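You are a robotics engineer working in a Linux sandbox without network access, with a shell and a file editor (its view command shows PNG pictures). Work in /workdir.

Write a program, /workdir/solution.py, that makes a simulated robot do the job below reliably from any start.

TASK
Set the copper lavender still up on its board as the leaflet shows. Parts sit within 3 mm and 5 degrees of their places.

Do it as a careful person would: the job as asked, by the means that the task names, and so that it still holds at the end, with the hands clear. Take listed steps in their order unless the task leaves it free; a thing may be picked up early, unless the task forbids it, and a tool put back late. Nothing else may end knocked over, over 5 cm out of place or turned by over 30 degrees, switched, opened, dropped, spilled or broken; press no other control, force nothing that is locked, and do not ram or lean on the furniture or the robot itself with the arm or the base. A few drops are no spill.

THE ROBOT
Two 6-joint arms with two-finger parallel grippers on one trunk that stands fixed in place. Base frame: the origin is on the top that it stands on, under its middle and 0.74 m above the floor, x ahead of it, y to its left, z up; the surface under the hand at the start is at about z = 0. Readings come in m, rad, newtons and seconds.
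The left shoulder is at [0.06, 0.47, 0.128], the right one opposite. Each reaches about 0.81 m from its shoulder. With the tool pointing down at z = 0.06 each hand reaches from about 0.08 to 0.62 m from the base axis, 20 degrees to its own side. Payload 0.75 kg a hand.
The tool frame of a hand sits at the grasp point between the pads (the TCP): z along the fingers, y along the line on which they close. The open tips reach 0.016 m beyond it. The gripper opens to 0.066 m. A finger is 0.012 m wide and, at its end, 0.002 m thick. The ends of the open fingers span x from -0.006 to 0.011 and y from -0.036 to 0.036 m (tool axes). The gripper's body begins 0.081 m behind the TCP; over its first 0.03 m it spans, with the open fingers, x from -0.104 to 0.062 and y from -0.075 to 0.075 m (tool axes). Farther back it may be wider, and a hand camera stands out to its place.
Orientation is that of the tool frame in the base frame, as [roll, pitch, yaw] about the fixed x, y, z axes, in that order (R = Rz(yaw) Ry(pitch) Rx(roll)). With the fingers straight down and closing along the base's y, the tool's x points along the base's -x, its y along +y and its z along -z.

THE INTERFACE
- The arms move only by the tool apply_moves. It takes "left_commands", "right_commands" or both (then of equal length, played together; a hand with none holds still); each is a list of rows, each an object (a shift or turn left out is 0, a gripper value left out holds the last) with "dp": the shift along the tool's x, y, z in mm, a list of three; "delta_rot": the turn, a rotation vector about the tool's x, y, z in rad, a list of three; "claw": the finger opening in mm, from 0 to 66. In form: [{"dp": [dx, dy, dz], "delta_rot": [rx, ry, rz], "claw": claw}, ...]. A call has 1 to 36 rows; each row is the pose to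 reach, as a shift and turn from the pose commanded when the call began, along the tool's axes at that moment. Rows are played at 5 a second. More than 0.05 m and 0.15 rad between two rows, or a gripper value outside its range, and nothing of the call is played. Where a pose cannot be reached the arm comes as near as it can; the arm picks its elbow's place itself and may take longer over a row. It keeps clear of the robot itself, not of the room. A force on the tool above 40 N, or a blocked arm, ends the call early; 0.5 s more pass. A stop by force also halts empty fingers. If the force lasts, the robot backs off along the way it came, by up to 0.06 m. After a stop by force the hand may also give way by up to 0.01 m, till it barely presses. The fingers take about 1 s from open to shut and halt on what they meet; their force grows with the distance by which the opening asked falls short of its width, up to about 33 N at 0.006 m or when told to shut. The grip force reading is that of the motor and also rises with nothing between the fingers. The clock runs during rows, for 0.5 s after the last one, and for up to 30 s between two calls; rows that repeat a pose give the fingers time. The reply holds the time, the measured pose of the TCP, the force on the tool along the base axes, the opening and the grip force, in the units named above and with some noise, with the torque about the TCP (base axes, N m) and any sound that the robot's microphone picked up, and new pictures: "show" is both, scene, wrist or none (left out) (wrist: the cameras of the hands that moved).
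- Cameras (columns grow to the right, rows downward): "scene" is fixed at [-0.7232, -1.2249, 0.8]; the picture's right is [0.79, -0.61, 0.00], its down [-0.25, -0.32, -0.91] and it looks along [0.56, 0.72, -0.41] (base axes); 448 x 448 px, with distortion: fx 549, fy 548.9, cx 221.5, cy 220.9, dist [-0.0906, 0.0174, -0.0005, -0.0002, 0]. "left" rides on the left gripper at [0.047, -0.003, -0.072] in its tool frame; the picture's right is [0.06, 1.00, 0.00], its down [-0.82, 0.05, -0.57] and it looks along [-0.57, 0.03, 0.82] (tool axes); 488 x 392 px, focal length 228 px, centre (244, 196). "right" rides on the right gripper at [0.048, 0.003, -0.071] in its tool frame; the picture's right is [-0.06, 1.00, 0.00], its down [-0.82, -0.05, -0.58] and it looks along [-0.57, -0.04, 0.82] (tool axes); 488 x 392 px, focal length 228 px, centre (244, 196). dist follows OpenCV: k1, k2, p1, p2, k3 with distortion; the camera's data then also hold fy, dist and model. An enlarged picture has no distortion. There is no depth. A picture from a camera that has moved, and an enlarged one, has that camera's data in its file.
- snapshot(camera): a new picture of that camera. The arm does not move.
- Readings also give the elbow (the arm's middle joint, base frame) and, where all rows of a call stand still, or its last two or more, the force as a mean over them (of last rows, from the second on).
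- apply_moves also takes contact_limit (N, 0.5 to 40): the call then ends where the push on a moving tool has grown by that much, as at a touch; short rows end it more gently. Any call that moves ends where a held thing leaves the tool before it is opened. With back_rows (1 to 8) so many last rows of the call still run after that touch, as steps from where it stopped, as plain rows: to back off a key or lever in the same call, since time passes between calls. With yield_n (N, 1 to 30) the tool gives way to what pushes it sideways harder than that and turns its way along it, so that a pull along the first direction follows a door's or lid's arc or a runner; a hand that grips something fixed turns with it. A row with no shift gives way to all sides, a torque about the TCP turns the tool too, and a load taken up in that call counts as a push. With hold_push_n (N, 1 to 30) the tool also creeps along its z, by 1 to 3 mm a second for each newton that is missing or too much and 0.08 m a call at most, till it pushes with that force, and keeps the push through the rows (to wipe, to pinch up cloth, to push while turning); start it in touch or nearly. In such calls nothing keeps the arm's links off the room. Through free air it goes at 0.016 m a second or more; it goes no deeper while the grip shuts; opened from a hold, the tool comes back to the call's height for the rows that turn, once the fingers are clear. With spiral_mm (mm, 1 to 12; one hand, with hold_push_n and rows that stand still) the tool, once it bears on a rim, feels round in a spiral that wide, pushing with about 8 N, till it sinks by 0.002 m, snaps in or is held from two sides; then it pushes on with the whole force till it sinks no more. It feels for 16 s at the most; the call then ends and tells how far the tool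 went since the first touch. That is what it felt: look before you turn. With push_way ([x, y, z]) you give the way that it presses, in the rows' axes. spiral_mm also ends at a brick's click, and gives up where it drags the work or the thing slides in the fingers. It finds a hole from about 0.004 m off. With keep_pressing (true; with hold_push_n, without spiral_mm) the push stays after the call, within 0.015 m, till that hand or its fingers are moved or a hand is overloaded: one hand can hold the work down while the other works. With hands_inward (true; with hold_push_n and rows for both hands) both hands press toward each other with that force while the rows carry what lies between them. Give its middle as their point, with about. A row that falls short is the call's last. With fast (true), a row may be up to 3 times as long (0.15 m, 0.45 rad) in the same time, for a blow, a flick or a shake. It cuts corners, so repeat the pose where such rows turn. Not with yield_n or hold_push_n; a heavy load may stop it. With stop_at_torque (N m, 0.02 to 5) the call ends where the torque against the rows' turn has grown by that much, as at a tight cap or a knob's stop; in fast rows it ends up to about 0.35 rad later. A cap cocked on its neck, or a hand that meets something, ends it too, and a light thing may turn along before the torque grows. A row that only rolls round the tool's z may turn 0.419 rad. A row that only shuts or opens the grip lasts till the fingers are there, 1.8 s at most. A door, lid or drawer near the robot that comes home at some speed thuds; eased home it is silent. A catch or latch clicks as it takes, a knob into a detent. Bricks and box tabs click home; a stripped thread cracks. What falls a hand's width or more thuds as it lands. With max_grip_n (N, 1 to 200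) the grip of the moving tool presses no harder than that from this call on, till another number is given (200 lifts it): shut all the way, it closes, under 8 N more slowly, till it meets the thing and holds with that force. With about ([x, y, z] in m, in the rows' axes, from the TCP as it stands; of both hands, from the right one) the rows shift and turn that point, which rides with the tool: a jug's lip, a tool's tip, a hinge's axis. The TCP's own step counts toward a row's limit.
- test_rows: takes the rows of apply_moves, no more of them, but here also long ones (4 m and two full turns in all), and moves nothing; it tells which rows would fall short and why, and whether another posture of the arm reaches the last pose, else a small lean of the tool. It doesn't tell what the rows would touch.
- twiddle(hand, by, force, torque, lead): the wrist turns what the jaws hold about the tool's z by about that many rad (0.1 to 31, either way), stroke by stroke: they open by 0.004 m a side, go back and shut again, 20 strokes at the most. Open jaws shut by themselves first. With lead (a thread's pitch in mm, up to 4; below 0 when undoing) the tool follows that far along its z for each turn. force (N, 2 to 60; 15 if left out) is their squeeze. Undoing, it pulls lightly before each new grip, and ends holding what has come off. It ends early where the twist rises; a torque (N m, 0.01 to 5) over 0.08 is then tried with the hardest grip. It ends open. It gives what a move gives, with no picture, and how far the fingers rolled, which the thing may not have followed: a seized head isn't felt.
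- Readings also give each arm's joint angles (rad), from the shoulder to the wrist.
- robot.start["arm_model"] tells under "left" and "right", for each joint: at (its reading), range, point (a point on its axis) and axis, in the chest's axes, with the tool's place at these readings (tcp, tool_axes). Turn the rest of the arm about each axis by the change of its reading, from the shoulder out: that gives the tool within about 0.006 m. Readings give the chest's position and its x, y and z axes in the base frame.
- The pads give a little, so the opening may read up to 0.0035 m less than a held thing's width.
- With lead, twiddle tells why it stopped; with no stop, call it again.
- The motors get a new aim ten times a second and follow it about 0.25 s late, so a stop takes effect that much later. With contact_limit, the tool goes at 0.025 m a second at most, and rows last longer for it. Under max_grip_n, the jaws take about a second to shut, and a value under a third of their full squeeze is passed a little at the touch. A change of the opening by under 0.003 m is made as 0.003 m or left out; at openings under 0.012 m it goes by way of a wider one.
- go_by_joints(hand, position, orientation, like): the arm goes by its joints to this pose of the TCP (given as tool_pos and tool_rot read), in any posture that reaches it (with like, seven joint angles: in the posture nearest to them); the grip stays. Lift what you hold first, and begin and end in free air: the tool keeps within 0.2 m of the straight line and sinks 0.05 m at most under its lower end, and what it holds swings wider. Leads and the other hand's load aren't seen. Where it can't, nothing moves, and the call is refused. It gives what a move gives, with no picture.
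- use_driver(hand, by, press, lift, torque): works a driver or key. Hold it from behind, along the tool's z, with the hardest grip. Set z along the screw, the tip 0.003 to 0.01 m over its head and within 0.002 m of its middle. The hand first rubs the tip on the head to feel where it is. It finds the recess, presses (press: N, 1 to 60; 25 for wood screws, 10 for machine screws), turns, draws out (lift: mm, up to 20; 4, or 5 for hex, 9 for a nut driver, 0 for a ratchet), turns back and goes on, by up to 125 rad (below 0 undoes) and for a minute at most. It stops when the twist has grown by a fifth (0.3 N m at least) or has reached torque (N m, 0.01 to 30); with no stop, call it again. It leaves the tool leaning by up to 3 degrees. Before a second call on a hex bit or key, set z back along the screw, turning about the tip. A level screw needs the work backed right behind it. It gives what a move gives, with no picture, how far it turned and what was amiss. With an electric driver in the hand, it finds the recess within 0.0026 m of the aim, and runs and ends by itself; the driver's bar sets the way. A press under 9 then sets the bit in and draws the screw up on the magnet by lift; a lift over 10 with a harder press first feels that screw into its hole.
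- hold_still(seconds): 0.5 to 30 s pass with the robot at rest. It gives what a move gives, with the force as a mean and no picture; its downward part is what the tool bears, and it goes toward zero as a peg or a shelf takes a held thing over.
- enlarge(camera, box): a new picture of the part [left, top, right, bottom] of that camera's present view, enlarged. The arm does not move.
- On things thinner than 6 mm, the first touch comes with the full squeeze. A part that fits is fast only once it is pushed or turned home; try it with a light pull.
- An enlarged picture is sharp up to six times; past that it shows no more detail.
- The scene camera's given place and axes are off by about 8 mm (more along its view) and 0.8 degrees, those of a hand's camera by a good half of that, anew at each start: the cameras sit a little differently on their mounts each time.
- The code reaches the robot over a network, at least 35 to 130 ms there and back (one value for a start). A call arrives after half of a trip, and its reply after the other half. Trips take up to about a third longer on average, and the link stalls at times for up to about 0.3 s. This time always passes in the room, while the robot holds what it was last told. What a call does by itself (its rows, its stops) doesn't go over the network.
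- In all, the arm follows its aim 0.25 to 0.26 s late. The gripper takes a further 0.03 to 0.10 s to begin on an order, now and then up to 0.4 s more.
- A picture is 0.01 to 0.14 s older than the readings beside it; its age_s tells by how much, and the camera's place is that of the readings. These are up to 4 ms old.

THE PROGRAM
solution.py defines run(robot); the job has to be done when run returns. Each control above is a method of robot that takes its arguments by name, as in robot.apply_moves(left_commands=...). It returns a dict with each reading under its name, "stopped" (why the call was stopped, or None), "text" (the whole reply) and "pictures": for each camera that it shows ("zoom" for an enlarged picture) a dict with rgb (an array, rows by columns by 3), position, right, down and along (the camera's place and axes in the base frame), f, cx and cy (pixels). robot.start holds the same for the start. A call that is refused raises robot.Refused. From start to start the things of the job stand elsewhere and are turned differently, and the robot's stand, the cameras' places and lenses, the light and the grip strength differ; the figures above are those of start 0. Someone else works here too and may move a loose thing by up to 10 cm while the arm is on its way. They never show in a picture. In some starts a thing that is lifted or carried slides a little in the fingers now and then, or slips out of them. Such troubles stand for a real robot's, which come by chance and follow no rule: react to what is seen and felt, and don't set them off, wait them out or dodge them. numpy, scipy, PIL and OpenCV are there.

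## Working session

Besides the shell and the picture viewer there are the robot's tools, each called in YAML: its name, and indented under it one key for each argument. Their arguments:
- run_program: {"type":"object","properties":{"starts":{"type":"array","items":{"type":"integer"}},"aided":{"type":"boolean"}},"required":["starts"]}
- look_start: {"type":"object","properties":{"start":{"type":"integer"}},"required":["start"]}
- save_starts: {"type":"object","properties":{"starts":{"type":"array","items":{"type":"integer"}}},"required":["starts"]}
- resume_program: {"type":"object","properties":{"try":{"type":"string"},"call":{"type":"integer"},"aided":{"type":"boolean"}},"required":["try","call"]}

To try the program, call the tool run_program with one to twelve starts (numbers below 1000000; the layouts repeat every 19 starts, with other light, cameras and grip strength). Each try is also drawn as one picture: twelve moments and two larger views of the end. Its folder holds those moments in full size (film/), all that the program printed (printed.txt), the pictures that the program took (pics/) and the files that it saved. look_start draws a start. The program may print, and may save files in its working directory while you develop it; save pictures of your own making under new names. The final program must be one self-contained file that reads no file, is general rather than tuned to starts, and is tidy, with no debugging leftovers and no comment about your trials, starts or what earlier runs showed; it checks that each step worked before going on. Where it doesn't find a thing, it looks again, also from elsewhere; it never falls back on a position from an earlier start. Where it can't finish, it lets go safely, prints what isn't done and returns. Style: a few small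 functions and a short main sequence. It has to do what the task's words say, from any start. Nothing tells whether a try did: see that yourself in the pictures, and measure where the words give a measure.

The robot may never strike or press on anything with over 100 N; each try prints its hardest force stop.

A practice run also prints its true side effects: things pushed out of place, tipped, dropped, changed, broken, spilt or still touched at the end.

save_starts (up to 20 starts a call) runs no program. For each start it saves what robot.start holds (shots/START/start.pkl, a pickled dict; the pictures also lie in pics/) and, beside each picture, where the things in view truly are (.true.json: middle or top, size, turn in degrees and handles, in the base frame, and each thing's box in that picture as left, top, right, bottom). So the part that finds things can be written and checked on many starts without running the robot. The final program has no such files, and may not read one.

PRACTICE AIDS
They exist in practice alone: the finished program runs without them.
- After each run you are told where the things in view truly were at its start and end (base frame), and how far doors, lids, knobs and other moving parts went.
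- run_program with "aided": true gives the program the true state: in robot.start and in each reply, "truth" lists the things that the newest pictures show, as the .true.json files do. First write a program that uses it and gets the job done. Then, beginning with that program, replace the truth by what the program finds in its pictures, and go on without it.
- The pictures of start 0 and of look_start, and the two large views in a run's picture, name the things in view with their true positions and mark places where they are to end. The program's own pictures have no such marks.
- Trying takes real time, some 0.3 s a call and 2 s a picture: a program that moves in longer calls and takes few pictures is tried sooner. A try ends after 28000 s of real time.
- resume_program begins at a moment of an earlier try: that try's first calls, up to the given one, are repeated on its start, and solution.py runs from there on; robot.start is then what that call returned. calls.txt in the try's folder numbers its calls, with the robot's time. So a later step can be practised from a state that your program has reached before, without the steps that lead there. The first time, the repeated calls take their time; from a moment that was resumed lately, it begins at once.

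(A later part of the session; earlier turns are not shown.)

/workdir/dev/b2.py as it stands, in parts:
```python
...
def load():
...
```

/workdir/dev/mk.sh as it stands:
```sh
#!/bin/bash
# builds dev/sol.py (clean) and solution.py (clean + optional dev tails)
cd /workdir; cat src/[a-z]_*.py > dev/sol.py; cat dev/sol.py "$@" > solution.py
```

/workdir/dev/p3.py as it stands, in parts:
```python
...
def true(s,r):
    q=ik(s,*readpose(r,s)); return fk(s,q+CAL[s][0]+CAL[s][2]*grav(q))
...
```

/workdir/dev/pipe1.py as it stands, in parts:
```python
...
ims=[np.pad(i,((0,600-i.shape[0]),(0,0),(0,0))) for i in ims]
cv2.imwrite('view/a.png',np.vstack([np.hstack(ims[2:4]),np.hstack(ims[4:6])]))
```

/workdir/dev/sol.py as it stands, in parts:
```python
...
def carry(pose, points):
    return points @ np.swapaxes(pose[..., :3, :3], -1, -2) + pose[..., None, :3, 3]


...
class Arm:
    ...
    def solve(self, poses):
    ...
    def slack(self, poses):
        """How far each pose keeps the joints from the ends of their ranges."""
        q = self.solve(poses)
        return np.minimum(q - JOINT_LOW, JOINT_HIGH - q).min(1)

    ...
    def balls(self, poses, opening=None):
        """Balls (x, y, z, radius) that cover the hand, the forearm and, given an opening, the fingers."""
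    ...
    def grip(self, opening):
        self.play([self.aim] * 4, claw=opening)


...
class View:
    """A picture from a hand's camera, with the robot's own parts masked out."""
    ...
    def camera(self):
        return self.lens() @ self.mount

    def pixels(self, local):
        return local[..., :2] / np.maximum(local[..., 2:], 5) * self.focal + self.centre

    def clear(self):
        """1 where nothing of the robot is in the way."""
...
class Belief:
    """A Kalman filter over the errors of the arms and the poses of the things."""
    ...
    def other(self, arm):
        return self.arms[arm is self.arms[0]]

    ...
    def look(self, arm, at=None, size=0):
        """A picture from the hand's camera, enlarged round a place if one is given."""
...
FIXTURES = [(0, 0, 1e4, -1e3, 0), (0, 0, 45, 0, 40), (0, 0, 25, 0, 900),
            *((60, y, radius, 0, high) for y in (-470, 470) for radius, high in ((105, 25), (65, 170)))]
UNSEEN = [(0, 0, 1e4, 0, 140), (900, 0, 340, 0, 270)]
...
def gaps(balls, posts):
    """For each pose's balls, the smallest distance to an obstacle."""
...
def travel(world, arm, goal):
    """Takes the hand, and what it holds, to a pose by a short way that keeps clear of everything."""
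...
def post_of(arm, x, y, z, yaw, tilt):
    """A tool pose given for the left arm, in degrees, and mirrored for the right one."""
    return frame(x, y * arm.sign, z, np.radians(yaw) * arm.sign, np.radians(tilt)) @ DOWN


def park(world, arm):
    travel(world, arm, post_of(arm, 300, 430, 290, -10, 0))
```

```bash
cd /workdir; cat > dev/cov2.py <<'EOF'
import sys,pickle,json; sys.path.insert(0,'dev')
from sol import *
np.set_printoptions(precision=2,suppress=True,linewidth=200)
class R: pass
r=R(); r.start=pickle.load(open('shots/0/start.pkl','rb')); B=Belief(r)
gx,gy=np.meshgrid(np.arange(0,800,50),np.arange(-600,651,50),indexing='ij'); G=np.c_[gx.ravel(),gy.ravel(),gx.ravel()*0+30.]
P=np.array([t['centre'][:2] for k in range(19) for t in json.load(open(f'shots/{k}/pics/000_scene.true.json'))['things'] if t['name']!='leaflet'])*1000
H=np.zeros(gx.shape,int)
for x,y in P: H[int(round(x/50)),int(round((y+600)/50))]+=1
print(H[::-1,::-1])
want=(np.minimum(norm(G[:,:2]-[60,470],axis=1),norm(G[:,:2]-[60,-470],axis=1))>130)&(abs(G[:,1])<=600)&~((G[:,0]>600)&(abs(G[:,1])<200))
V=[View(r.start['pictures'][a.side],a,B.other(a)) for a in B.arms]
def cov(p):
    c=0
    for a,v in zip(B.arms,V):
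        T=post_of(a,*p)
        if a.slack(T[None])[0]<0.12 or gaps(a.balls(T[None],66),np.vstack([FIXTURES,UNSEEN]))[0]<45: return None
        o=B.other(a); oq=o.solve(post_of(o,300,430,290,-10,0)[None])[0]
        v.q=a.solve(T[None])[0]; v.hands=[(a,v.q,66),(o,oq,66)]; m=cv2.erode(v.clear(),np.ones((25,25)),borderValue=0)
        L=carry(inv(v.camera()),G); uv=np.float32(v.pixels(L)); c=c+((cv2.remap(m,uv[None],None,0)[0]>0)&(norm(L,axis=1)<600)&(L[:,2]>50))
    return c
fixed=[(270,80,300,0,5),(300,210,290,-80,5),(330,100,220,-10,5),(280,260,230,-60,30),(410,160,270,-130,8)]
cnt=sum(cov(p) for p in fixed)
rng=np.random.default_rng(1); C=[]
while len(C)<900:
    p=(rng.integers(22,58)*10,rng.integers(15,60)*10,rng.integers(24,38)*10,rng.integers(-17,17)*10,rng.integers(-5,5)*5); c=cov(p)
    if c is not None and abs(B.arms[0].solve(post_of(B.arms[0],*p)[None])[0][5])<2.3: C.append((p,c))
val=lambda c:(want*(1-0.5**c)).sum()
S=[]
for k in range(5): S.append(max(C,key=lambda x:val(cnt+sum(s[1] for s in S)+x[1])))
for it in range(10):
    S.pop(0); S.append(max(C,key=lambda x:val(cnt+sum(s[1] for s in S)+x[1])))
print([tuple(map(int,s[0])) for s in S]); print((cnt+sum(s[1] for s in S)).reshape(gx.shape)[::-1,::-1])
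EOF
python3 dev/cov2.py
```

```text
[[0 0 0 0 0 0 0 0 0 0 0 0 0 0 0 0 0 0 0 0 0 0 0 0 0 0]
 [0 0 0 0 0 0 0 0 0 0 0 0 0 0 0 0 0 0 0 0 0 0 0 0 0 0]
 [0 0 0 0 0 1 0 0 0 0 0 0 0 0 0 0 0 0 0 0 0 0 0 0 0 0]
 [0 0 0 0 0 0 0 0 1 0 0 0 0 0 0 0 0 0 0 0 0 0 0 0 0 0]
 [0 0 0 0 0 0 3 0 1 0 1 0 0 0 0 0 0 0 0 1 0 1 0 0 0 0]
 [0 0 0 1 0 0 1 0 0 1 0 3 2 2 0 1 0 2 6 2 0 2 0 0 0 0]
 [0 0 0 0 0 0 3 4 0 2 0 1 1 2 0 3 2 0 2 2 0 0 0 0 0 0]
 [0 0 0 0 2 1 1 0 1 1 2 0 1 1 0 1 0 2 6 0 4 2 0 0 0 0]
 [0 0 0 2 1 3 2 1 4 0 0 0 0 0 0 0 0 1 0 1 2 0 0 0 0 0]
 [0 0 1 2 0 1 0 4 0 0 0 0 0 0 0 0 0 0 0 0 2 3 0 0 0 0]
 [0 0 0 0 2 0 0 1 2 2 2 0 1 2 0 1 0 1 4 1 0 3 0 0 0 0]
 [0 0 0 0 0 1 4 3 3 1 3 0 2 1 2 3 0 1 0 0 0 0 0 0 0 0]
 [0 0 0 0 0 0 2 3 1 0 1 4 1 1 1 0 2 1 0 0 0 0 0 0 0 0]
 [0 0 0 0 0 0 0 2 0 2 1 1 2 1 2 0 1 2 0 0 0 0 0 0 0 0]
 [0 0 0 0 0 0 0 0 1 0 1 0 0 0 0 0 0 0 0 1 0 0 0 0 0 0]
 [0 0 0 0 0 0 0 0 0 0 0 0 0 0 0 0 0 0 0 0 0 0 0 0 0 0]]
[(290, 440, 360, -120, -25), (500, 460, 320, 10, 20), (330, 420, 370, -150, -25), (370, 360, 330, 20, -5), (230, 370, 300, -120, -20)]
[[ 0  1  2  2  2  2  1  1  1  2  3  2  2  2  2  2  3  2  1  1  1  2  2  2  2  1]
 [ 0  2  2  3  3  3  3  2  3  2  3  3  3  4  3  3  3  2  3  2  3  3  3  3  2  2]
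 [ 2  2  2  3  3  3  4  3  4  5  3  3  4  4  4  3  3  5  4  3  4  3  3  3  2  2]
 [ 1  2  3  3  4  4  4  3  5  5  5  4  7  6  7  4  5  5  5  4  4  4  4  3  3  2]
 [ 1  1  3  4  4  5  4  4  4  5  5  6  7  8  7  5  5  5  4  4  4  5  4  4  3  1]
 [ 1  3  2  3  3  4  3  4  4  3  6  6  8  8  8  6  6  3  4  4  3  4  3  3  2  3]
 [ 1  2  2  3  4  3  4  3  3  4  8  7  7  8  7  7  8  4  3  3  4  3  4  3  2  2]
 [ 2  2  2  2  4  3  4  3  4  7  8  8  8  8  8  8  8  7  5  3  4  3  4  2  2  2]
 [ 2  3  3  4  4  5  5  5  7  8  8  9 10 10 10  9  8  8  7  5  5  5  4  4  3  3]
 [ 3  3  2  4  4  5  5  4  7  9  9 10 10  8 10 10  9  9  7  4  5  5  4  4  2  3]
 [ 3  2  3  3  4  4  4  5  6  8  8  8  9  6  8  9  8  8  6  5  4  4  4  3  3  2]
 [ 1  2  2  1  3  3  3  4  4  6  6  5  6  6  6  5  6  6  5  4  3  3  3  1  2  2]
 [ 1  2  1  1  2  2  3  4  4  5  5  6  6  6  6  6  5  5  4  4  3  2  2  1  1  2]
 [ 1  2  1  1  0  1  2  3  3  4  5  6  4  4  4  6  5  4  3  3  2  1  0  1  1  2]
 [ 2  1  1  1  0  1  1  2  3  3  4  4  4  2  4  4  4  3  3  2  1  1  0  1  1  1]
 [ 1  1  1  0  0  1  1  1  2  3  2  1  2  2  2  1  2  3  2  1  1  1  0  0  1  1]]
```

```bash
cd /workdir; cat > dev/rec.py <<'EOF'


# ---- development only: records every call
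import pickle as _pk, time as _time, traceback as _tb
class _Rec:
    def __init__(s, robot):
        s.r, s.start, s.Refused, s.log = robot, robot.start, robot.Refused, []
    def __getattr__(s, name):
        def call(**kw):
            out = getattr(s.r, name)(**kw)
            s.log.append((name, kw, out))
            return out
        return call
_run = run
def run(robot):
    rec = _Rec(robot); t = _time.time()
    try:
        _run(rec)
    except Exception:
        print(_tb.format_exc()[-1200:])
    finally:
        _pk.dump({'start': robot.start, 'log': rec.log}, open('rec.pkl', 'wb'))
        print('real s', round(_time.time() - t), 'cpu', round(_time.process_time()), 'calls', len(rec.log))
EOF
cat > dev/p4.py <<'EOF'
POSTS=[(270,80,300,0,5),(300,210,290,-80,5),(330,100,220,-10,5),(280,260,230,-60,30),(410,160,270,-130,8),(330,420,370,-150,-25),(230,370,300,-120,-20),(370,360,330,20,-5),(500,460,320,10,20)]
def run(robot):
    world=Belief(robot)
    for arm in world.arms: park(world,arm)
    for arm in world.arms:
        for k,p in enumerate(POSTS):
            travel(world,arm,post_of(arm,*p)); world.look(arm)
            if k==0:
                arm.grip(20); world.look(arm); arm.grip(66)
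        park(world,arm)
EOF
dev/mk.sh dev/p4.py dev/rec.py
```

```text
(no output)
```

run_program:
  starts: [0]

```text
start 0: the program ran to its end; ended at 85 s after 46 calls; force stops 0; side effects: none; picture: runs/008_start0/film.png
truly, at the start (base frame, m): spirit burner middle [0.15, 0.131, 0.016], turned -56.0 degrees; iron stove ring middle [0.139, 0.24, 0.024], turned 81.0 degrees; copper boiler middle [0.385, 0.163, 0.032], turned -178.0 degrees; copper column middle [0.221, 0.362, 0.025], turned -93.0 degrees; lavender sieve middle [0.386, -0.001, 0.017], turned -153.0 degrees; copper onion head middle [0.438, 0.325, 0.031], turned -102.0 degrees; blue glass flask middle [0.144, -0.172, 0.02], turned -168.0 degrees; copper cooler middle [0.036, -0.297, 0.046], turned 45.0 degrees; swan neck pipe middle [0.422, -0.245, 0.077], turned -83.0 degrees; pipe holder middle [0.422, -0.245, 0.045], turned -83.0 degrees; leaflet middle [0.599, 0.025, 0.133], turned -89.0 degrees
truly, at the end (base frame, m): spirit burner middle [0.15, 0.131, 0.016], turned -56.0 degrees; iron stove ring middle [0.139, 0.24, 0.024], turned 81.0 degrees; copper boiler middle [0.385, 0.163, 0.032], turned -178.0 degrees; copper column middle [0.221, 0.362, 0.025], turned -93.0 degrees; lavender sieve middle [0.386, -0.001, 0.017], turned -153.0 degrees; copper onion head middle [0.438, 0.325, 0.031], turned -102.0 degrees; blue glass flask middle [0.144, -0.172, 0.02], turned -168.0 degrees; copper cooler middle [0.036, -0.297, 0.046], turned 45.0 degrees; swan neck pipe middle [0.422, -0.245, 0.077], turned -83.0 degrees; pipe holder middle [0.422, -0.245, 0.045], turned -83.0 degrees
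real s 60 cpu 1 calls 46
```

```bash
cd /workdir; cat > dev/rm.py <<'EOF'
# montage of recorded pictures: rm.py RUN ncols scale idx...
import pickle,sys,cv2,numpy as np
L=pickle.load(open(sys.argv[1]+'/rec.pkl','rb'))['log']
P=[(i,p) for i,(n,kw,o) in enumerate(L) for c,p in o.get('pictures',{}).items()]
sel=[P[k] for k in eval('list(%s)'%sys.argv[4])] if len(sys.argv)>4 else P
ims=[]
for i,p in sel:
    im=cv2.resize(p['rgb'][:,:,::-1],(488,392)); cv2.putText(im,str(i),(5,385),0,1,(255,255,0),2); ims.append(im)
n=int(sys.argv[2])
while len(ims)%n: ims.append(ims[0]*0)
o=np.vstack([np.hstack(ims[i:i+n]) for i in range(0,len(ims),n)]); sc=float(sys.argv[3])
cv2.imwrite('view/a.png',cv2.resize(o,None,fx=sc,fy=sc,interpolation=cv2.INTER_AREA))
EOF
python3 dev/rm.py runs/008_start0 5 0.65; ls -la runs/008_start0; du -sh runs; df -h . | tail -1
```

```text
total 14220
drwxr-xr-x  4 agent agent     4096 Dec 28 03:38 .
drwxr-xr-x 12 agent agent     4096 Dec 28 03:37 ..
-rw-r--r--  1 agent agent      939 Jan  1  1970 calls.txt
drwxr-xr-x  2 agent agent     4096 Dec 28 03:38 film
-rw-r--r--  1 agent agent  1177497 Jan  1  1970 film.png
drwxr-xr-x  2 agent agent     4096 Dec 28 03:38 pics
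-rw-r--r--  1 agent agent       25 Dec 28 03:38 printed.txt
-rw-r--r--  1 agent agent 13318217 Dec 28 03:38 rec.pkl
-rw-r--r--  1 agent agent    35086 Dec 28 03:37 solution.py
277M	runs
/dev/vda        252G  1.8G   80G   3% /
```

View /workdir/view/a.png

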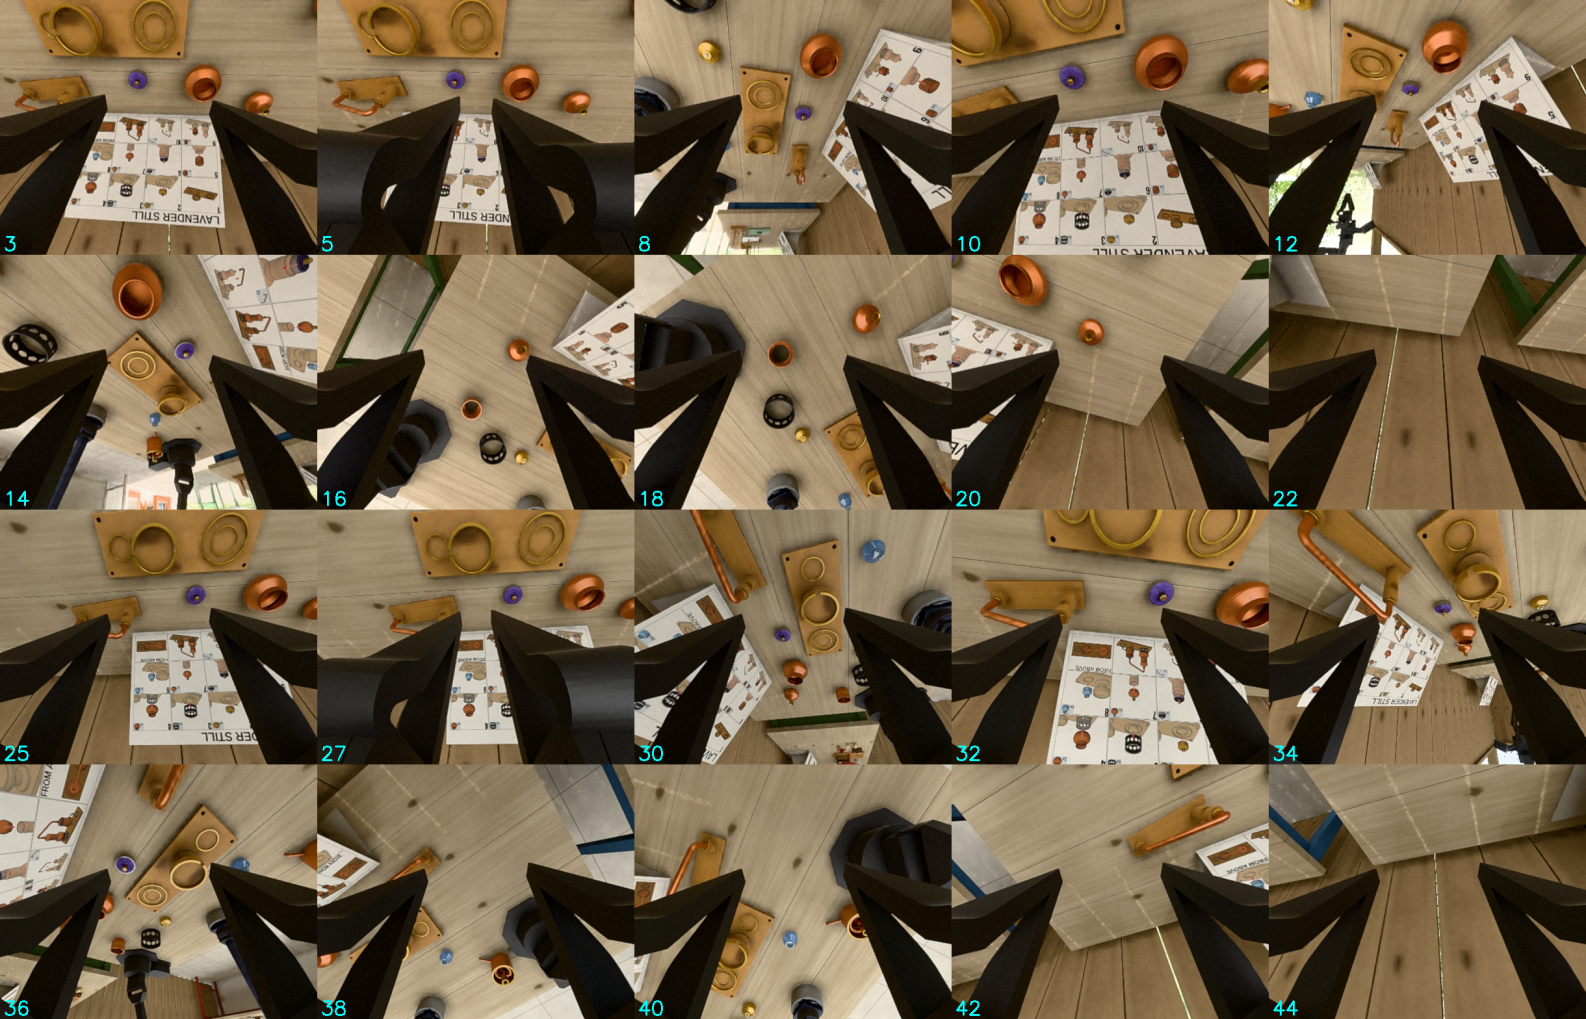

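```bash
cd /workdir; sed -i 's/^POSTS=.*/POSTS=[(230,70,300,0,0),(300,210,290,-80,5),(240,110,230,-15,0),(290,270,240,-65,22),(410,160,270,-130,8),(330,420,370,-150,-25),(230,370,300,-120,-20),(370,330,330,20,-5),(440,490,320,-15,-5)]/' dev/p4.py; dev/mk.sh dev/p4.py dev/rec.py
```

```text
(no output)
```

run_program:
  starts: [19,20,21,22,23,24,25,27,30,32]

```text
start 19: the program ran to its end; ended at 84 s after 46 calls; force stops 0; side effects: none; picture: runs/009_start19/film.png
truly, at the start (base frame, m): spirit burner middle [0.15, 0.131, 0.016], turned -56.0 degrees; iron stove ring middle [0.139, 0.24, 0.024], turned 81.0 degrees; copper boiler middle [0.385, 0.163, 0.032], turned -178.0 degrees; copper column middle [0.221, 0.362, 0.025], turned -93.0 degrees; lavender sieve middle [0.386, -0.001, 0.017], turned -153.0 degrees; copper onion head middle [0.438, 0.325, 0.031], turned -102.0 degrees; blue glass flask middle [0.144, -0.172, 0.02], turned -168.0 degrees; copper cooler middle [0.036, -0.297, 0.046], turned 45.0 degrees; swan neck pipe middle [0.422, -0.245, 0.077], turned -83.0 degrees; pipe holder middle [0.422, -0.245, 0.045], turned -83.0 degrees; leaflet middle [0.599, 0.025, 0.133], turned -89.0 degrees
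truly, at the end (base frame, m): spirit burner middle [0.15, 0.131, 0.016], turned -56.0 degrees; iron stove ring middle [0.139, 0.24, 0.024], turned 81.0 degrees; copper boiler middle [0.385, 0.163, 0.032], turned -178.0 degrees; copper column middle [0.221, 0.362, 0.025], turned -93.0 degrees; lavender sieve middle [0.386, -0.001, 0.017], turned -153.0 degrees; copper onion head middle [0.438, 0.325, 0.031], turned -102.0 degrees; blue glass flask middle [0.144, -0.172, 0.02], turned -168.0 degrees; copper cooler middle [0.036, -0.297, 0.046], turned 45.0 degrees; swan neck pipe middle [0.422, -0.245, 0.077], turned -83.0 degrees; pipe holder middle [0.422, -0.245, 0.045], turned -83.0 degrees
real s 61 cpu 1 calls 46

start 20: the program ran to its end; ended at 84 s after 46 calls; force stops 0; side effects: none; picture: runs/009_start20/film.png
truly, at the start (base frame, m): spirit burner middle [0.374, 0.455, 0.016], turned 91.0 degrees; iron stove ring middle [0.225, 0.3, 0.024], turned 140.0 degrees; copper boiler middle [0.379, 0.351, 0.032], turned 102.0 degrees; copper column middle [0.25, 0.459, 0.025], turned 76.0 degrees; lavender sieve middle [0.484, 0.198, 0.017], turned 77.0 degrees; copper onion head middle [0.669, 0.422, 0.031], turned 57.0 degrees; blue glass flask middle [0.182, -0.088, 0.02], turned -89.0 degrees; copper cooler middle [0.159, 0.108, 0.046], turned 40.0 degrees; swan neck pipe middle [0.399, -0.245, 0.077], turned -65.0 degrees; pipe holder middle [0.399, -0.245, 0.045], turned -65.0 degrees; leaflet middle [0.699, 0.1, 0.133], turned -90.0 degrees
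truly, at the end (base frame, m): spirit burner middle [0.374, 0.455, 0.016], turned 91.0 degrees; iron stove ring middle [0.225, 0.3, 0.024], turned 140.0 degrees; copper boiler middle [0.379, 0.351, 0.032], turned 102.0 degrees; copper column middle [0.25, 0.459, 0.025], turned 76.0 degrees; lavender sieve middle [0.484, 0.198, 0.017], turned 77.0 degrees; copper onion head middle [0.669, 0.422, 0.031], turned 57.0 degrees; blue glass flask middle [0.182, -0.088, 0.02], turned -89.0 degrees; copper cooler middle [0.159, 0.108, 0.046], turned 40.0 degrees; swan neck pipe middle [0.399, -0.245, 0.077], turned -65.0 degrees; pipe holder middle [0.399, -0.245, 0.045], turned -65.0 degrees
real s 63 cpu 1 calls 46

start 21: the program ran to its end; ended at 81 s after 46 calls; force stops 0; side effects: none; picture: runs/009_start21/film.png
truly, at the start (base frame, m): spirit burner middle [0.124, -0.054, 0.016], turned 117.0 degrees; iron stove ring middle [0.205, 0.239, 0.024], turned 22.0 degrees; copper boiler middle [0.16, 0.104, 0.032], turned 69.0 degrees; copper column middle [0.311, 0.32, 0.025], turned -95.0 degrees; lavender sieve middle [0.365, 0.236, 0.017], turned -137.0 degrees; copper onion head middle [0.415, 0.473, 0.031], turned -152.0 degrees; blue glass flask middle [0.124, -0.178, 0.02], turned -105.0 degrees; copper cooler middle [0.574, -0.277, 0.046], turned -36.0 degrees; swan neck pipe middle [0.373, -0.35, 0.077], turned -105.0 degrees; leaflet middle [0.535, 0.08, 0.133], turned -87.0 degrees; pipe holder middle [0.373, -0.35, 0.045], turned -105.0 degrees
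truly, at the end (base frame, m): spirit burner middle [0.124, -0.054, 0.016], turned 117.0 degrees; iron stove ring middle [0.205, 0.239, 0.024], turned 22.0 degrees; copper boiler middle [0.16, 0.104, 0.032], turned 69.0 degrees; copper column middle [0.311, 0.32, 0.025], turned -95.0 degrees; lavender sieve middle [0.365, 0.236, 0.017], turned -137.0 degrees; copper onion head middle [0.415, 0.473, 0.031], turned -152.0 degrees; blue glass flask middle [0.124, -0.178, 0.02], turned -105.0 degrees; copper cooler middle [0.574, -0.277, 0.046], turned -36.0 degrees; swan neck pipe middle [0.373, -0.35, 0.077], turned -105.0 degrees; pipe holder middle [0.373, -0.35, 0.045], turned -105.0 degrees
real s 59 cpu 1 calls 46

start 22: the program ran to its end; ended at 84 s after 46 calls; force stops 0; side effects: none; picture: runs/009_start22/film.png
truly, at the start (base frame, m): spirit burner middle [0.278, 0.543, 0.016], turned -81.0 degrees; iron stove ring middle [0.221, 0.388, 0.024], turned -115.0 degrees; copper boiler middle [0.509, 0.077, 0.032], turned 97.0 degrees; copper column middle [0.486, 0.483, 0.025], turned -53.0 degrees; lavender sieve middle [0.255, 0.162, 0.017], turned 127.0 degrees; copper onion head middle [0.368, 0.413, 0.031], turned -35.0 degrees; blue glass flask middle [0.198, 0.046, 0.02], turned 105.0 degrees; copper cooler middle [0.243, -0.084, 0.046], turned -159.0 degrees; swan neck pipe middle [0.463, -0.123, 0.077], turned -106.0 degrees; pipe holder middle [0.463, -0.123, 0.045], turned -106.0 degrees; leaflet middle [0.687, 0.017, 0.133], turned -94.0 degrees
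truly, at the end (base frame, m): spirit burner middle [0.278, 0.543, 0.016], turned -81.0 degrees; iron stove ring middle [0.221, 0.388, 0.024], turned -115.0 degrees; copper boiler middle [0.509, 0.077, 0.032], turned 97.0 degrees; copper column middle [0.486, 0.483, 0.025], turned -53.0 degrees; lavender sieve middle [0.255, 0.162, 0.017], turned 127.0 degrees; copper onion head middle [0.368, 0.413, 0.031], turned -35.0 degrees; blue glass flask middle [0.198, 0.046, 0.02], turned 105.0 degrees; copper cooler middle [0.243, -0.084, 0.046], turned -159.0 degrees; swan neck pipe middle [0.463, -0.123, 0.077], turned -106.0 degrees
real s 62 cpu 1 calls 46

start 23: the program ran to its end; ended at 81 s after 46 calls; force stops 0; side effects: none; picture: runs/009_start23/film.png
truly, at the start (base frame, m): spirit burner middle [0.16, 0.308, 0.016], turned -58.0 degrees; iron stove ring middle [0.252, 0.457, 0.024], turned -19.0 degrees; copper boiler middle [0.176, 0.141, 0.032], turned -85.0 degrees; copper column middle [0.37, 0.488, 0.025], turned -43.0 degrees; lavender sieve middle [0.256, 0.322, 0.017], turned 34.0 degrees; copper onion head middle [0.408, 0.387, 0.031], turned 162.0 degrees; blue glass flask middle [0.115, 0.038, 0.02], turned -11.0 degrees; copper cooler middle [0.464, 0.056, 0.046], turned 91.0 degrees; swan neck pipe middle [0.447, -0.174, 0.077], turned -125.0 degrees; pipe holder middle [0.447, -0.174, 0.045], turned -125.0 degrees
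truly, at the end (base frame, m): spirit burner middle [0.16, 0.308, 0.016], turned -58.0 degrees; iron stove ring middle [0.252, 0.457, 0.024], turned -19.0 degrees; copper boiler middle [0.176, 0.141, 0.032], turned -85.0 degrees; copper column middle [0.37, 0.488, 0.025], turned -43.0 degrees; lavender sieve middle [0.256, 0.322, 0.017], turned 34.0 degrees; copper onion head middle [0.408, 0.387, 0.031], turned 162.0 degrees; blue glass flask middle [0.115, 0.038, 0.02], turned -11.0 degrees; copper cooler middle [0.464, 0.056, 0.046], turned 91.0 degrees; swan neck pipe middle [0.447, -0.174, 0.077], turned -125.0 degrees; pipe holder middle [0.447, -0.174, 0.045], turned -125.0 degrees
real s 60 cpu 1 calls 46

start 24: the program ran to its end; ended at 81 s after 46 calls; force stops 0; side effects: none; picture: runs/009_start24/film.png
truly, at the start (base frame, m): spirit burner middle [0.224, 0.34, 0.016], turned 82.0 degrees; iron stove ring middle [0.125, 0.065, 0.024], turned 178.0 degrees; copper boiler middle [0.518, 0.08, 0.032], turned 115.0 degrees; copper column middle [0.34, 0.26, 0.025], turned 99.0 degrees; lavender sieve middle [0.366, 0.38, 0.017], turned -54.0 degrees; copper onion head middle [0.549, 0.333, 0.031], turned 93.0 degrees; blue glass flask middle [0.203, -0.052, 0.02], turned -45.0 degrees; copper cooler middle [0.272, -0.253, 0.046], turned -103.0 degrees; swan neck pipe middle [0.455, -0.292, 0.077], turned -107.0 degrees; pipe holder middle [0.455, -0.292, 0.045], turned -107.0 degrees; leaflet middle [0.704, -0.099, 0.133], turned -88.0 degrees
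truly, at the end (base frame, m): spirit burner middle [0.224, 0.34, 0.016], turned 82.0 degrees; iron stove ring middle [0.125, 0.065, 0.024], turned 178.0 degrees; copper boiler middle [0.518, 0.08, 0.032], turned 115.0 degrees; copper column middle [0.34, 0.26, 0.025], turned 99.0 degrees; lavender sieve middle [0.366, 0.38, 0.017], turned -54.0 degrees; copper onion head middle [0.549, 0.333, 0.031], turned 93.0 degrees; blue glass flask middle [0.203, -0.052, 0.02], turned -45.0 degrees; copper cooler middle [0.272, -0.253, 0.046], turned -103.0 degrees; swan neck pipe middle [0.455, -0.292, 0.077], turned -107.0 degrees; pipe holder middle [0.455, -0.292, 0.045], turned -107.0 degrees
real s 61 cpu 1 calls 46

start 25: the program ran to its end; ended at 84 s after 46 calls; force stops 0; side effects: none; picture: runs/009_start25/film.png
truly, at the start (base frame, m): spirit burner middle [0.106, 0.217, 0.016], turned -103.0 degrees; iron stove ring middle [0.169, 0.338, 0.024], turned -34.0 degrees; copper boiler middle [0.106, 0.077, 0.032], turned 83.0 degrees; copper column middle [0.408, 0.056, 0.025], turned -135.0 degrees; lavender sieve middle [0.385, 0.255, 0.017], turned 178.0 degrees; copper onion head middle [0.229, 0.179, 0.031], turned -138.0 degrees; blue glass flask middle [0.116, -0.183, 0.02], turned -20.0 degrees; copper cooler middle [0.425, -0.105, 0.046], turned 65.0 degrees; swan neck pipe middle [0.273, -0.386, 0.077], turned -97.0 degrees; pipe holder middle [0.273, -0.386, 0.045], turned -97.0 degrees; leaflet middle [0.613, -0.041, 0.133], turned -90.0 degrees
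truly, at the end (base frame, m): spirit burner middle [0.106, 0.217, 0.016], turned -103.0 degrees; iron stove ring middle [0.169, 0.338, 0.024], turned -34.0 degrees; copper boiler middle [0.106, 0.077, 0.032], turned 83.0 degrees; copper column middle [0.408, 0.056, 0.025], turned -135.0 degrees; lavender sieve middle [0.385, 0.255, 0.017], turned 178.0 degrees; copper onion head middle [0.229, 0.179, 0.031], turned -138.0 degrees; blue glass flask middle [0.116, -0.183, 0.02], turned -20.0 degrees; copper cooler middle [0.425, -0.105, 0.046], turned 65.0 degrees; swan neck pipe middle [0.273, -0.386, 0.077], turned -97.0 degrees; pipe holder middle [0.273, -0.386, 0.045], turned -97.0 degrees
real s 64 cpu 1 calls 46

start 27: the program ran to its end; ended at 85 s after 46 calls; force stops 0; side effects: none; picture: runs/009_start27/film.png
truly, at the start (base frame, m): spirit burner middle [0.286, 0.396, 0.016], turned 161.0 degrees; iron stove ring middle [0.143, 0.298, 0.024], turned 86.0 degrees; copper boiler middle [0.376, 0.212, 0.032], turned 149.0 degrees; copper column middle [0.178, 0.17, 0.025], turned 21.0 degrees; lavender sieve middle [0.448, 0.352, 0.017], turned -50.0 degrees; copper onion head middle [0.441, -0.095, 0.031], turned -163.0 degrees; blue glass flask middle [0.105, -0.016, 0.02], turned -161.0 degrees; copper cooler middle [0.126, -0.195, 0.046], turned 179.0 degrees; swan neck pipe middle [0.309, -0.381, 0.077], turned -89.0 degrees; leaflet middle [0.643, -0.133, 0.133], turned -88.0 degrees; pipe holder middle [0.309, -0.381, 0.045], turned -89.0 degrees
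truly, at the end (base frame, m): spirit burner middle [0.286, 0.396, 0.016], turned 161.0 degrees; iron stove ring middle [0.143, 0.298, 0.024], turned 86.0 degrees; copper boiler middle [0.376, 0.212, 0.032], turned 149.0 degrees; copper column middle [0.178, 0.17, 0.025], turned 21.0 degrees; lavender sieve middle [0.448, 0.352, 0.017], turned -50.0 degrees; copper onion head middle [0.441, -0.095, 0.031], turned -163.0 degrees; blue glass flask middle [0.105, -0.016, 0.02], turned -161.0 degrees; copper cooler middle [0.126, -0.195, 0.046], turned 179.0 degrees; swan neck pipe middle [0.309, -0.381, 0.077], turned -89.0 degrees; pipe holder middle [0.309, -0.381, 0.045], turned -89.0 degrees
real s 64 cpu 1 calls 46

start 30: the program ran to its end; ended at 85 s after 46 calls; force stops 0; side effects: none; picture: runs/009_start30/film.png
truly, at the start (base frame, m): spirit burner middle [0.503, 0.026, 0.016], turned 49.0 degrees; iron stove ring middle [0.23, 0.221, 0.024], turned 36.0 degrees; copper boiler middle [0.247, 0.071, 0.032], turned -127.0 degrees; copper column middle [0.532, 0.273, 0.025], turned -142.0 degrees; lavender sieve middle [0.506, -0.081, 0.017], turned 80.0 degrees; copper onion head middle [0.421, 0.158, 0.031], turned 100.0 degrees; blue glass flask middle [0.538, -0.413, 0.02], turned -139.0 degrees; copper cooler middle [0.221, -0.193, 0.046], turned 173.0 degrees; swan neck pipe middle [0.383, -0.408, 0.077], turned -62.0 degrees; pipe holder middle [0.383, -0.408, 0.045], turned -62.0 degrees; leaflet middle [0.704, -0.057, 0.133], turned -89.0 degrees
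truly, at the end (base frame, m): spirit burner middle [0.503, 0.026, 0.016], turned 49.0 degrees; iron stove ring middle [0.23, 0.221, 0.024], turned 36.0 degrees; copper boiler middle [0.247, 0.071, 0.032], turned -127.0 degrees; copper column middle [0.532, 0.273, 0.025], turned -142.0 degrees; lavender sieve middle [0.506, -0.081, 0.017], turned 80.0 degrees; copper onion head middle [0.421, 0.158, 0.031], turned 100.0 degrees; blue glass flask middle [0.538, -0.413, 0.02], turned -139.0 degrees; copper cooler middle [0.221, -0.193, 0.046], turned 173.0 degrees; swan neck pipe middle [0.383, -0.408, 0.077], turned -62.0 degrees; pipe holder middle [0.383, -0.408, 0.045], turned -62.0 degrees
real s 63 cpu 1 calls 46

start 32: the program ran to its end; ended at 83 s after 46 calls; force stops 0; side effects: none; picture: runs/009_start32/film.png
truly, at the start (base frame, m): spirit burner middle [0.151, 0.103, 0.016], turned -8.0 degrees; iron stove ring middle [0.317, 0.48, 0.024], turned -38.0 degrees; copper boiler middle [0.483, 0.019, 0.032], turned -33.0 degrees; copper column middle [0.313, 0.286, 0.025], turned 72.0 degrees; lavender sieve middle [0.238, 0.019, 0.017], turned 86.0 degrees; copper onion head middle [0.216, 0.349, 0.031], turned 118.0 degrees; blue glass flask middle [0.407, -0.205, 0.02], turned -143.0 degrees; copper cooler middle [0.252, -0.285, 0.046], turned 101.0 degrees; swan neck pipe middle [0.508, -0.252, 0.077], turned -91.0 degrees; pipe holder middle [0.508, -0.252, 0.045], turned -91.0 degrees; leaflet middle [0.683, 0.031, 0.133], turned -89.0 degrees
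truly, at the end (base frame, m): spirit burner middle [0.151, 0.103, 0.016], turned -8.0 degrees; iron stove ring middle [0.317, 0.48, 0.024], turned -38.0 degrees; copper boiler middle [0.483, 0.019, 0.032], turned -33.0 degrees; copper column middle [0.313, 0.286, 0.025], turned 72.0 degrees; lavender sieve middle [0.238, 0.019, 0.017], turned 86.0 degrees; copper onion head middle [0.216, 0.349, 0.031], turned 118.0 degrees; blue glass flask middle [0.407, -0.205, 0.02], turned -143.0 degrees; copper cooler middle [0.252, -0.285, 0.046], turned 101.0 degrees; swan neck pipe middle [0.508, -0.252, 0.077], turned -91.0 degrees; pipe holder middle [0.508, -0.252, 0.045], turned -91.0 degrees
real s 62 cpu 1 calls 46
```

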